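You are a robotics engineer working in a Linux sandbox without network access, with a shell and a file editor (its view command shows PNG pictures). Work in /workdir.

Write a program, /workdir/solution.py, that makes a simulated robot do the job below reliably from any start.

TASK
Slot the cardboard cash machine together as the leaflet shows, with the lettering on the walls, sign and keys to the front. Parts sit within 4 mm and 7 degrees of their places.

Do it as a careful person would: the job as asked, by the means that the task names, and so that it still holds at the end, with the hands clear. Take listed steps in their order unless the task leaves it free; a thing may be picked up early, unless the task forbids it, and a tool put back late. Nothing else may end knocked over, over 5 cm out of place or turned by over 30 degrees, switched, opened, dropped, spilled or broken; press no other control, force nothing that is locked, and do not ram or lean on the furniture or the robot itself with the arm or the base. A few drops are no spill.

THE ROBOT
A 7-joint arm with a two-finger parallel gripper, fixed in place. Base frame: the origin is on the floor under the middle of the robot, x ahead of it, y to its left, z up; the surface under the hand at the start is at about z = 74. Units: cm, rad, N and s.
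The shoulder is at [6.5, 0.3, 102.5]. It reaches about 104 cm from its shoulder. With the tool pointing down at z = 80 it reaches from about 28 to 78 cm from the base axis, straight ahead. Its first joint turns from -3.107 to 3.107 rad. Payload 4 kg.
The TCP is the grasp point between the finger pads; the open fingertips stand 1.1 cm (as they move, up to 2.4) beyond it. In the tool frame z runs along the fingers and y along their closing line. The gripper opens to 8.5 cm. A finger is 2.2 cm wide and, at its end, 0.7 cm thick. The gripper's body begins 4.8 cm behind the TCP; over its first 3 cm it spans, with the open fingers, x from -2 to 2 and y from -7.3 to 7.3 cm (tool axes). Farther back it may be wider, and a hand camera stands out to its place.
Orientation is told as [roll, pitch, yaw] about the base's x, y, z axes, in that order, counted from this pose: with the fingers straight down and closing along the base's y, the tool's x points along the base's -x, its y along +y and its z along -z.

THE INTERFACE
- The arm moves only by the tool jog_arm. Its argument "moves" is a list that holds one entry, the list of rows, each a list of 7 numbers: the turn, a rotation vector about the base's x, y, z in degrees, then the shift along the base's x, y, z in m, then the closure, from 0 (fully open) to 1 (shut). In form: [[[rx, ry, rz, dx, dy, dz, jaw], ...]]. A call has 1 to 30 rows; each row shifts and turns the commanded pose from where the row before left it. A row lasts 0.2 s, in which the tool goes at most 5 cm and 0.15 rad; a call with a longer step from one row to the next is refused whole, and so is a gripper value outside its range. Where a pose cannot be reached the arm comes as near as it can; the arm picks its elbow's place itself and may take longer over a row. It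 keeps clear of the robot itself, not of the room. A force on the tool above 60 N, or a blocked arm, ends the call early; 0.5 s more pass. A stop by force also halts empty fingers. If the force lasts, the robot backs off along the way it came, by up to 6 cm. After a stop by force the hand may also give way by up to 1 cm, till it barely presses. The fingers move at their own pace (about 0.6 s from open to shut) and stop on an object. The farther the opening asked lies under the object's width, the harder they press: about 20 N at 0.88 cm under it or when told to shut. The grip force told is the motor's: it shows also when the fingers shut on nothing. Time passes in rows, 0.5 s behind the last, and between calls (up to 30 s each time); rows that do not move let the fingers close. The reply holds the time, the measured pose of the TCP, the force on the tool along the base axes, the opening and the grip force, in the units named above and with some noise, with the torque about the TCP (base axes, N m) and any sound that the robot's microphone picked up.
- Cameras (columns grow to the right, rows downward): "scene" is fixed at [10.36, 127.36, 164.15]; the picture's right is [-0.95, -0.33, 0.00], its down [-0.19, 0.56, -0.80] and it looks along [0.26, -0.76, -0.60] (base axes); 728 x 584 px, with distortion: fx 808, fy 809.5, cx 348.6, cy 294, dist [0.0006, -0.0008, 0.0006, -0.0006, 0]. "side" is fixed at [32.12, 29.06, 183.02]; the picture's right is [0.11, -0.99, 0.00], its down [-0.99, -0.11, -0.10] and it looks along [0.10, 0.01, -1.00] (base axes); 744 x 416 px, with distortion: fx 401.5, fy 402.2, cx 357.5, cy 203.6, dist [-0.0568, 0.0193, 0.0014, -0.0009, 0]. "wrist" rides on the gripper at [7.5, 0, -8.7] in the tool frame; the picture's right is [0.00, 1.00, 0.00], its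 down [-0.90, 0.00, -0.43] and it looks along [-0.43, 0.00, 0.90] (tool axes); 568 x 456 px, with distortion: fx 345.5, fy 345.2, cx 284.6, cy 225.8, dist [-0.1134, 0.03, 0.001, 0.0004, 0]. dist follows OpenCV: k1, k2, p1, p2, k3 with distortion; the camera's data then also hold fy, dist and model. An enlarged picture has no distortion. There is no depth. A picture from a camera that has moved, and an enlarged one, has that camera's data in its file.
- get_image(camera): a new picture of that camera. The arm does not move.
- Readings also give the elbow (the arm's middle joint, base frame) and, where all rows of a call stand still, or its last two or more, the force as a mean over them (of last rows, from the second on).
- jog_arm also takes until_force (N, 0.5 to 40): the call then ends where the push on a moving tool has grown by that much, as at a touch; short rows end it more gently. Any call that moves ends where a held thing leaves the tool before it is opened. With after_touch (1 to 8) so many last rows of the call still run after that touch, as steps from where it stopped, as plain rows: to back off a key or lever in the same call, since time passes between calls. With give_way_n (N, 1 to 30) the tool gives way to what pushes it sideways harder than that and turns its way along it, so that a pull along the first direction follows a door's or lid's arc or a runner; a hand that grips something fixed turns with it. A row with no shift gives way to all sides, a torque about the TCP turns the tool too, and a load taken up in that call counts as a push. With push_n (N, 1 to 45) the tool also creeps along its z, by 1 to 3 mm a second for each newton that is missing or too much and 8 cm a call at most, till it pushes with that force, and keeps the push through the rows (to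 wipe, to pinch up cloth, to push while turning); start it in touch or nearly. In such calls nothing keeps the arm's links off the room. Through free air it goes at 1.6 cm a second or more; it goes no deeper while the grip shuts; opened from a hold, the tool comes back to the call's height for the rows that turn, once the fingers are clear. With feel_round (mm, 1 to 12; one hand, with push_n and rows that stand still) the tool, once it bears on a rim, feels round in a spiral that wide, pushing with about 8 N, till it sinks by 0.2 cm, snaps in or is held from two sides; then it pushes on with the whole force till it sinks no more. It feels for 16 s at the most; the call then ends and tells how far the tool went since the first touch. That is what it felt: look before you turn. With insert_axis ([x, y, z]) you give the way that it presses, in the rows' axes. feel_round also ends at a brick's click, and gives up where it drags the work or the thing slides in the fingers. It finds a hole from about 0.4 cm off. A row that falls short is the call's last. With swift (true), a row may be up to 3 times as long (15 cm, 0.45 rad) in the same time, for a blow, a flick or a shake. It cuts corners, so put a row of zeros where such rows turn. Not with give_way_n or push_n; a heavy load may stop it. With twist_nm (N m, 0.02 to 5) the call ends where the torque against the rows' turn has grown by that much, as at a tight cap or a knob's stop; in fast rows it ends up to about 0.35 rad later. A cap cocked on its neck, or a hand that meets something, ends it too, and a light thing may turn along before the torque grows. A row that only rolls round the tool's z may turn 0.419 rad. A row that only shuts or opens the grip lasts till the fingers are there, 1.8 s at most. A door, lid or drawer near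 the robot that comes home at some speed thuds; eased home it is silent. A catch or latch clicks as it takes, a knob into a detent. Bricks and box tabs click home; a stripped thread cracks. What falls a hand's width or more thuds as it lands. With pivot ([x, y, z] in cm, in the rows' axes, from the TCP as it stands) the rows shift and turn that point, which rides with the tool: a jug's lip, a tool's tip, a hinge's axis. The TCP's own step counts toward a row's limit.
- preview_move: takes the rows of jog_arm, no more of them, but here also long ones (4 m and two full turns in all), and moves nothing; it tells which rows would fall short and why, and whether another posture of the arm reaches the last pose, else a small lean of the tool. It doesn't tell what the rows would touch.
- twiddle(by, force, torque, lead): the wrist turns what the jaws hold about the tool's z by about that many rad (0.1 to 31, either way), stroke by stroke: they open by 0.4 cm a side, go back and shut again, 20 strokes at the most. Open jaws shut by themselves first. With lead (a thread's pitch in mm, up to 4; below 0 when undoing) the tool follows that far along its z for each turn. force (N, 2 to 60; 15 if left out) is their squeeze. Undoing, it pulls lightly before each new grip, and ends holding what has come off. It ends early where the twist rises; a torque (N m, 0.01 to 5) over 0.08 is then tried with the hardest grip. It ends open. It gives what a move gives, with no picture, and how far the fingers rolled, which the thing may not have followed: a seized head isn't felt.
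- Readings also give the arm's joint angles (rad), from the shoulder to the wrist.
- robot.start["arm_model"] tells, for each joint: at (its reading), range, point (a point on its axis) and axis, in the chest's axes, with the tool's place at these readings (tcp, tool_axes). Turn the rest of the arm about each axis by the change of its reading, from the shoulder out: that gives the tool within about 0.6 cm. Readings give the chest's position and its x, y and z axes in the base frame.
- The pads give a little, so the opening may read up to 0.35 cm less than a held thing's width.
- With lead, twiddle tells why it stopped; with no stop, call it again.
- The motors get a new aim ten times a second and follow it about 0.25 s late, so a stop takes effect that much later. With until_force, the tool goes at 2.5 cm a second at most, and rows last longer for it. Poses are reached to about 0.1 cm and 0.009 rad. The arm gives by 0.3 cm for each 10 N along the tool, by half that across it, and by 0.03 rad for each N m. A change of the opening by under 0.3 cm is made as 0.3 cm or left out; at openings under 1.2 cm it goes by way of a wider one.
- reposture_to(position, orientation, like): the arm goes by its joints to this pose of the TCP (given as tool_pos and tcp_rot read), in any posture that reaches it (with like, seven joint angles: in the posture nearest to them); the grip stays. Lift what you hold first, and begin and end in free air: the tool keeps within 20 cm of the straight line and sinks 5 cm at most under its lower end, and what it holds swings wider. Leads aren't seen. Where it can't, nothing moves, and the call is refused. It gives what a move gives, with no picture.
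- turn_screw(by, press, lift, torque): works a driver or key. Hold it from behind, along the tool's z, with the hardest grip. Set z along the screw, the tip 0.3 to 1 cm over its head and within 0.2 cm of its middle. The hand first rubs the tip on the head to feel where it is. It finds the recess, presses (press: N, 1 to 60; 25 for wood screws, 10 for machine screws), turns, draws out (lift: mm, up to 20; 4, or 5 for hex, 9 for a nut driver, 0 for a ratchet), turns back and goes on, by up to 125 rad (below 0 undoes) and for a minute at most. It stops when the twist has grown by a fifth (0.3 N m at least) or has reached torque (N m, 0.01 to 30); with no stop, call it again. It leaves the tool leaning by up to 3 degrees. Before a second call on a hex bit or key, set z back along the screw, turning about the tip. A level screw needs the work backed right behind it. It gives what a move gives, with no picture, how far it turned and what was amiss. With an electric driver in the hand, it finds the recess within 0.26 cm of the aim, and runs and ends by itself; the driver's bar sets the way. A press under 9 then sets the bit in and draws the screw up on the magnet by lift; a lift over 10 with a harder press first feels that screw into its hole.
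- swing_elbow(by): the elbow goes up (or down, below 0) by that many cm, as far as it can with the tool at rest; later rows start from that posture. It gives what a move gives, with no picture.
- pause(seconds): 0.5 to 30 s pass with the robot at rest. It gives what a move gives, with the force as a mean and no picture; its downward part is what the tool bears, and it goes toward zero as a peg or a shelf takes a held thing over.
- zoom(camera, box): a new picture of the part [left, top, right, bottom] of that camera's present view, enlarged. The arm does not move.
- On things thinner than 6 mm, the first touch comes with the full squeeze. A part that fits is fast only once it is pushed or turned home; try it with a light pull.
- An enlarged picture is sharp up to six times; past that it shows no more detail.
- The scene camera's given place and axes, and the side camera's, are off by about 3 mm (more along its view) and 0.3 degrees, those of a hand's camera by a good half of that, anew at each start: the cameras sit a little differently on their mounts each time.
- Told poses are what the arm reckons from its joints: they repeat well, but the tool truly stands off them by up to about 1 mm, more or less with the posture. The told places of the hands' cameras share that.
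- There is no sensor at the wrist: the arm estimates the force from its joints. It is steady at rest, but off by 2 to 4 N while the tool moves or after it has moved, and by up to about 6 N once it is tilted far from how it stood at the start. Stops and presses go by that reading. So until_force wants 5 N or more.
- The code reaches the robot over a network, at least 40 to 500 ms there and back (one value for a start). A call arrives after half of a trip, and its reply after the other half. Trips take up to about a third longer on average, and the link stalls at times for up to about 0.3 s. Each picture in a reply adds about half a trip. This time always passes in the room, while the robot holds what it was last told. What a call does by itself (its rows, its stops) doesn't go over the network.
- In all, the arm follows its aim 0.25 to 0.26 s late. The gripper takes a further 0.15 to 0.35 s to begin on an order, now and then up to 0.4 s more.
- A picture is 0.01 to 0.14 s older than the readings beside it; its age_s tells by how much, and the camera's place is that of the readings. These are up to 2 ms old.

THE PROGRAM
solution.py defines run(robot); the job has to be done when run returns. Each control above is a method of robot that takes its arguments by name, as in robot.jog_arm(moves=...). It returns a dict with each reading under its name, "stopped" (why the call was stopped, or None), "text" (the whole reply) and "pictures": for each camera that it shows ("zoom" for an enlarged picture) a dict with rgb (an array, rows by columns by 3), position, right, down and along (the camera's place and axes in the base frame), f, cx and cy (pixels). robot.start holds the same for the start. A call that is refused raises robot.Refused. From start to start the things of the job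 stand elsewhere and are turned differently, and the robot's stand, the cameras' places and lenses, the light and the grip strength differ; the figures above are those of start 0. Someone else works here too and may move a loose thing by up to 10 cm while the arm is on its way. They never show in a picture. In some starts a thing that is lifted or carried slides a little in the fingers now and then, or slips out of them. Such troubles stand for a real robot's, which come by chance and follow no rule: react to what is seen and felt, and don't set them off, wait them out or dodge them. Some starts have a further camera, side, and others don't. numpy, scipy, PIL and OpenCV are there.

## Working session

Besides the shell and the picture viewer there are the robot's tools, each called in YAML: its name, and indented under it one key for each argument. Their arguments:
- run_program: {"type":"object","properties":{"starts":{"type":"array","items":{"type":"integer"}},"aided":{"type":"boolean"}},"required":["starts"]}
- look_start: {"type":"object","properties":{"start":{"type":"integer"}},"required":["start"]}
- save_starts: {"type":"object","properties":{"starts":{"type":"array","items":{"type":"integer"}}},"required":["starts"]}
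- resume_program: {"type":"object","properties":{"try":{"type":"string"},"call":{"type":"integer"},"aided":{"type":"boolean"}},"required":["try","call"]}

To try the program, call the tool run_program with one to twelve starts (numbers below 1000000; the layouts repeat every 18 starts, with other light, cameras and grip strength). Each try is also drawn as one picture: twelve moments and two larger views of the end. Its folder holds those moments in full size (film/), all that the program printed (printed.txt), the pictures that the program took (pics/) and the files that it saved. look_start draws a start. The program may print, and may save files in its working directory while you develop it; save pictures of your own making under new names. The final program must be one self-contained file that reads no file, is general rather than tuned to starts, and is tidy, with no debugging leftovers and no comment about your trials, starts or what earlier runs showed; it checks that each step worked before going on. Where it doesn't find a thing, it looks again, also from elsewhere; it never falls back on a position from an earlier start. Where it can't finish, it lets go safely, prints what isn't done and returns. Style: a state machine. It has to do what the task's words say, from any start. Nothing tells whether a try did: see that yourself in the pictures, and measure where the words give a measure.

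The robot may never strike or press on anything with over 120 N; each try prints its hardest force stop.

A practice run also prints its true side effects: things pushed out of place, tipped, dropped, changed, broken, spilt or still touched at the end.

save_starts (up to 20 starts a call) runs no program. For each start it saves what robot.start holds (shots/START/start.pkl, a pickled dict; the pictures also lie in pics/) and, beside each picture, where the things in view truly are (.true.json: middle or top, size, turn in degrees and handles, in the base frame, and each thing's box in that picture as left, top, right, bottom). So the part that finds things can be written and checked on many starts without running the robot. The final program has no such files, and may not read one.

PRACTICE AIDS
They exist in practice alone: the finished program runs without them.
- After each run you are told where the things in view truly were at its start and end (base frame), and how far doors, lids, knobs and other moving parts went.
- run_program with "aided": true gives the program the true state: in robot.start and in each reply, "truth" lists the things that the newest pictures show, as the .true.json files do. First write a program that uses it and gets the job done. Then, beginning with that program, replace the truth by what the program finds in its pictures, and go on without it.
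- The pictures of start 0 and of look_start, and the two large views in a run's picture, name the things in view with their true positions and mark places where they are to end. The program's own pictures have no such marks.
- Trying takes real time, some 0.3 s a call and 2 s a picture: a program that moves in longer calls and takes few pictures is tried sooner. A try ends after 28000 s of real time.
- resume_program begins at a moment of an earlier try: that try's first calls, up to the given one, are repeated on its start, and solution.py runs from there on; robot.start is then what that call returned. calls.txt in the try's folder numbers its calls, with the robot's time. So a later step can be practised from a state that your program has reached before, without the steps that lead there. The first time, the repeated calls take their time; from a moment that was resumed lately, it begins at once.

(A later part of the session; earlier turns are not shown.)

View /workdir/v/m182.png

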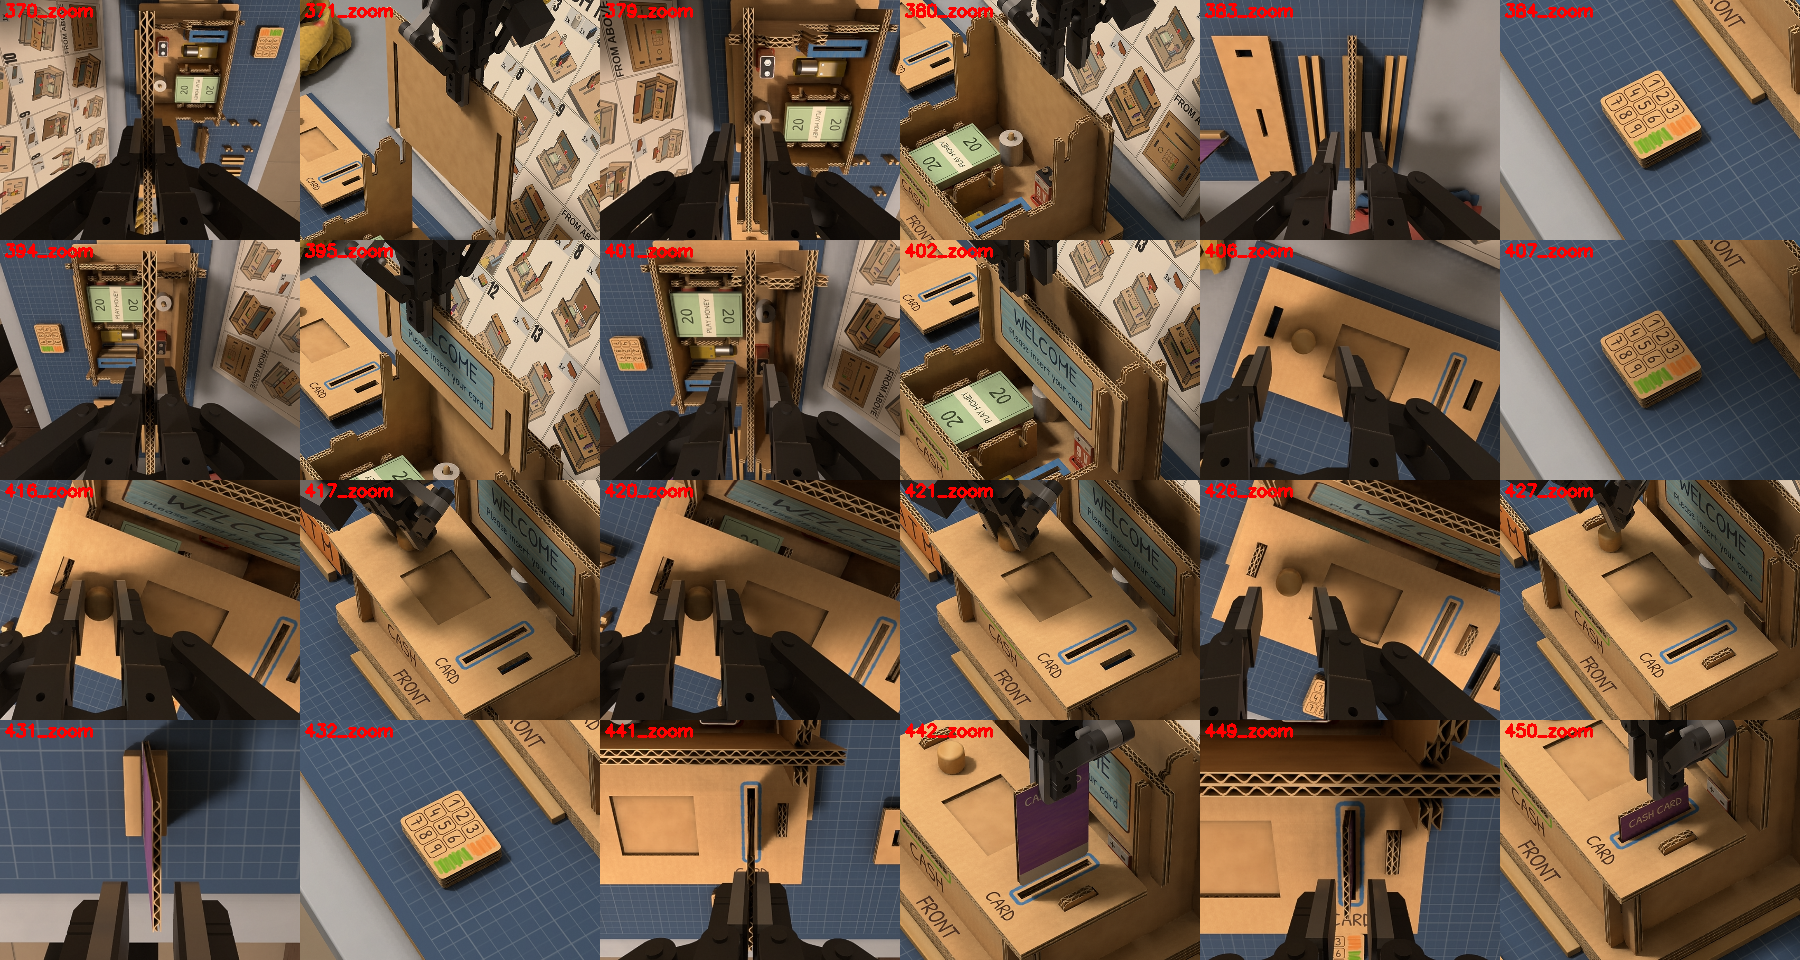

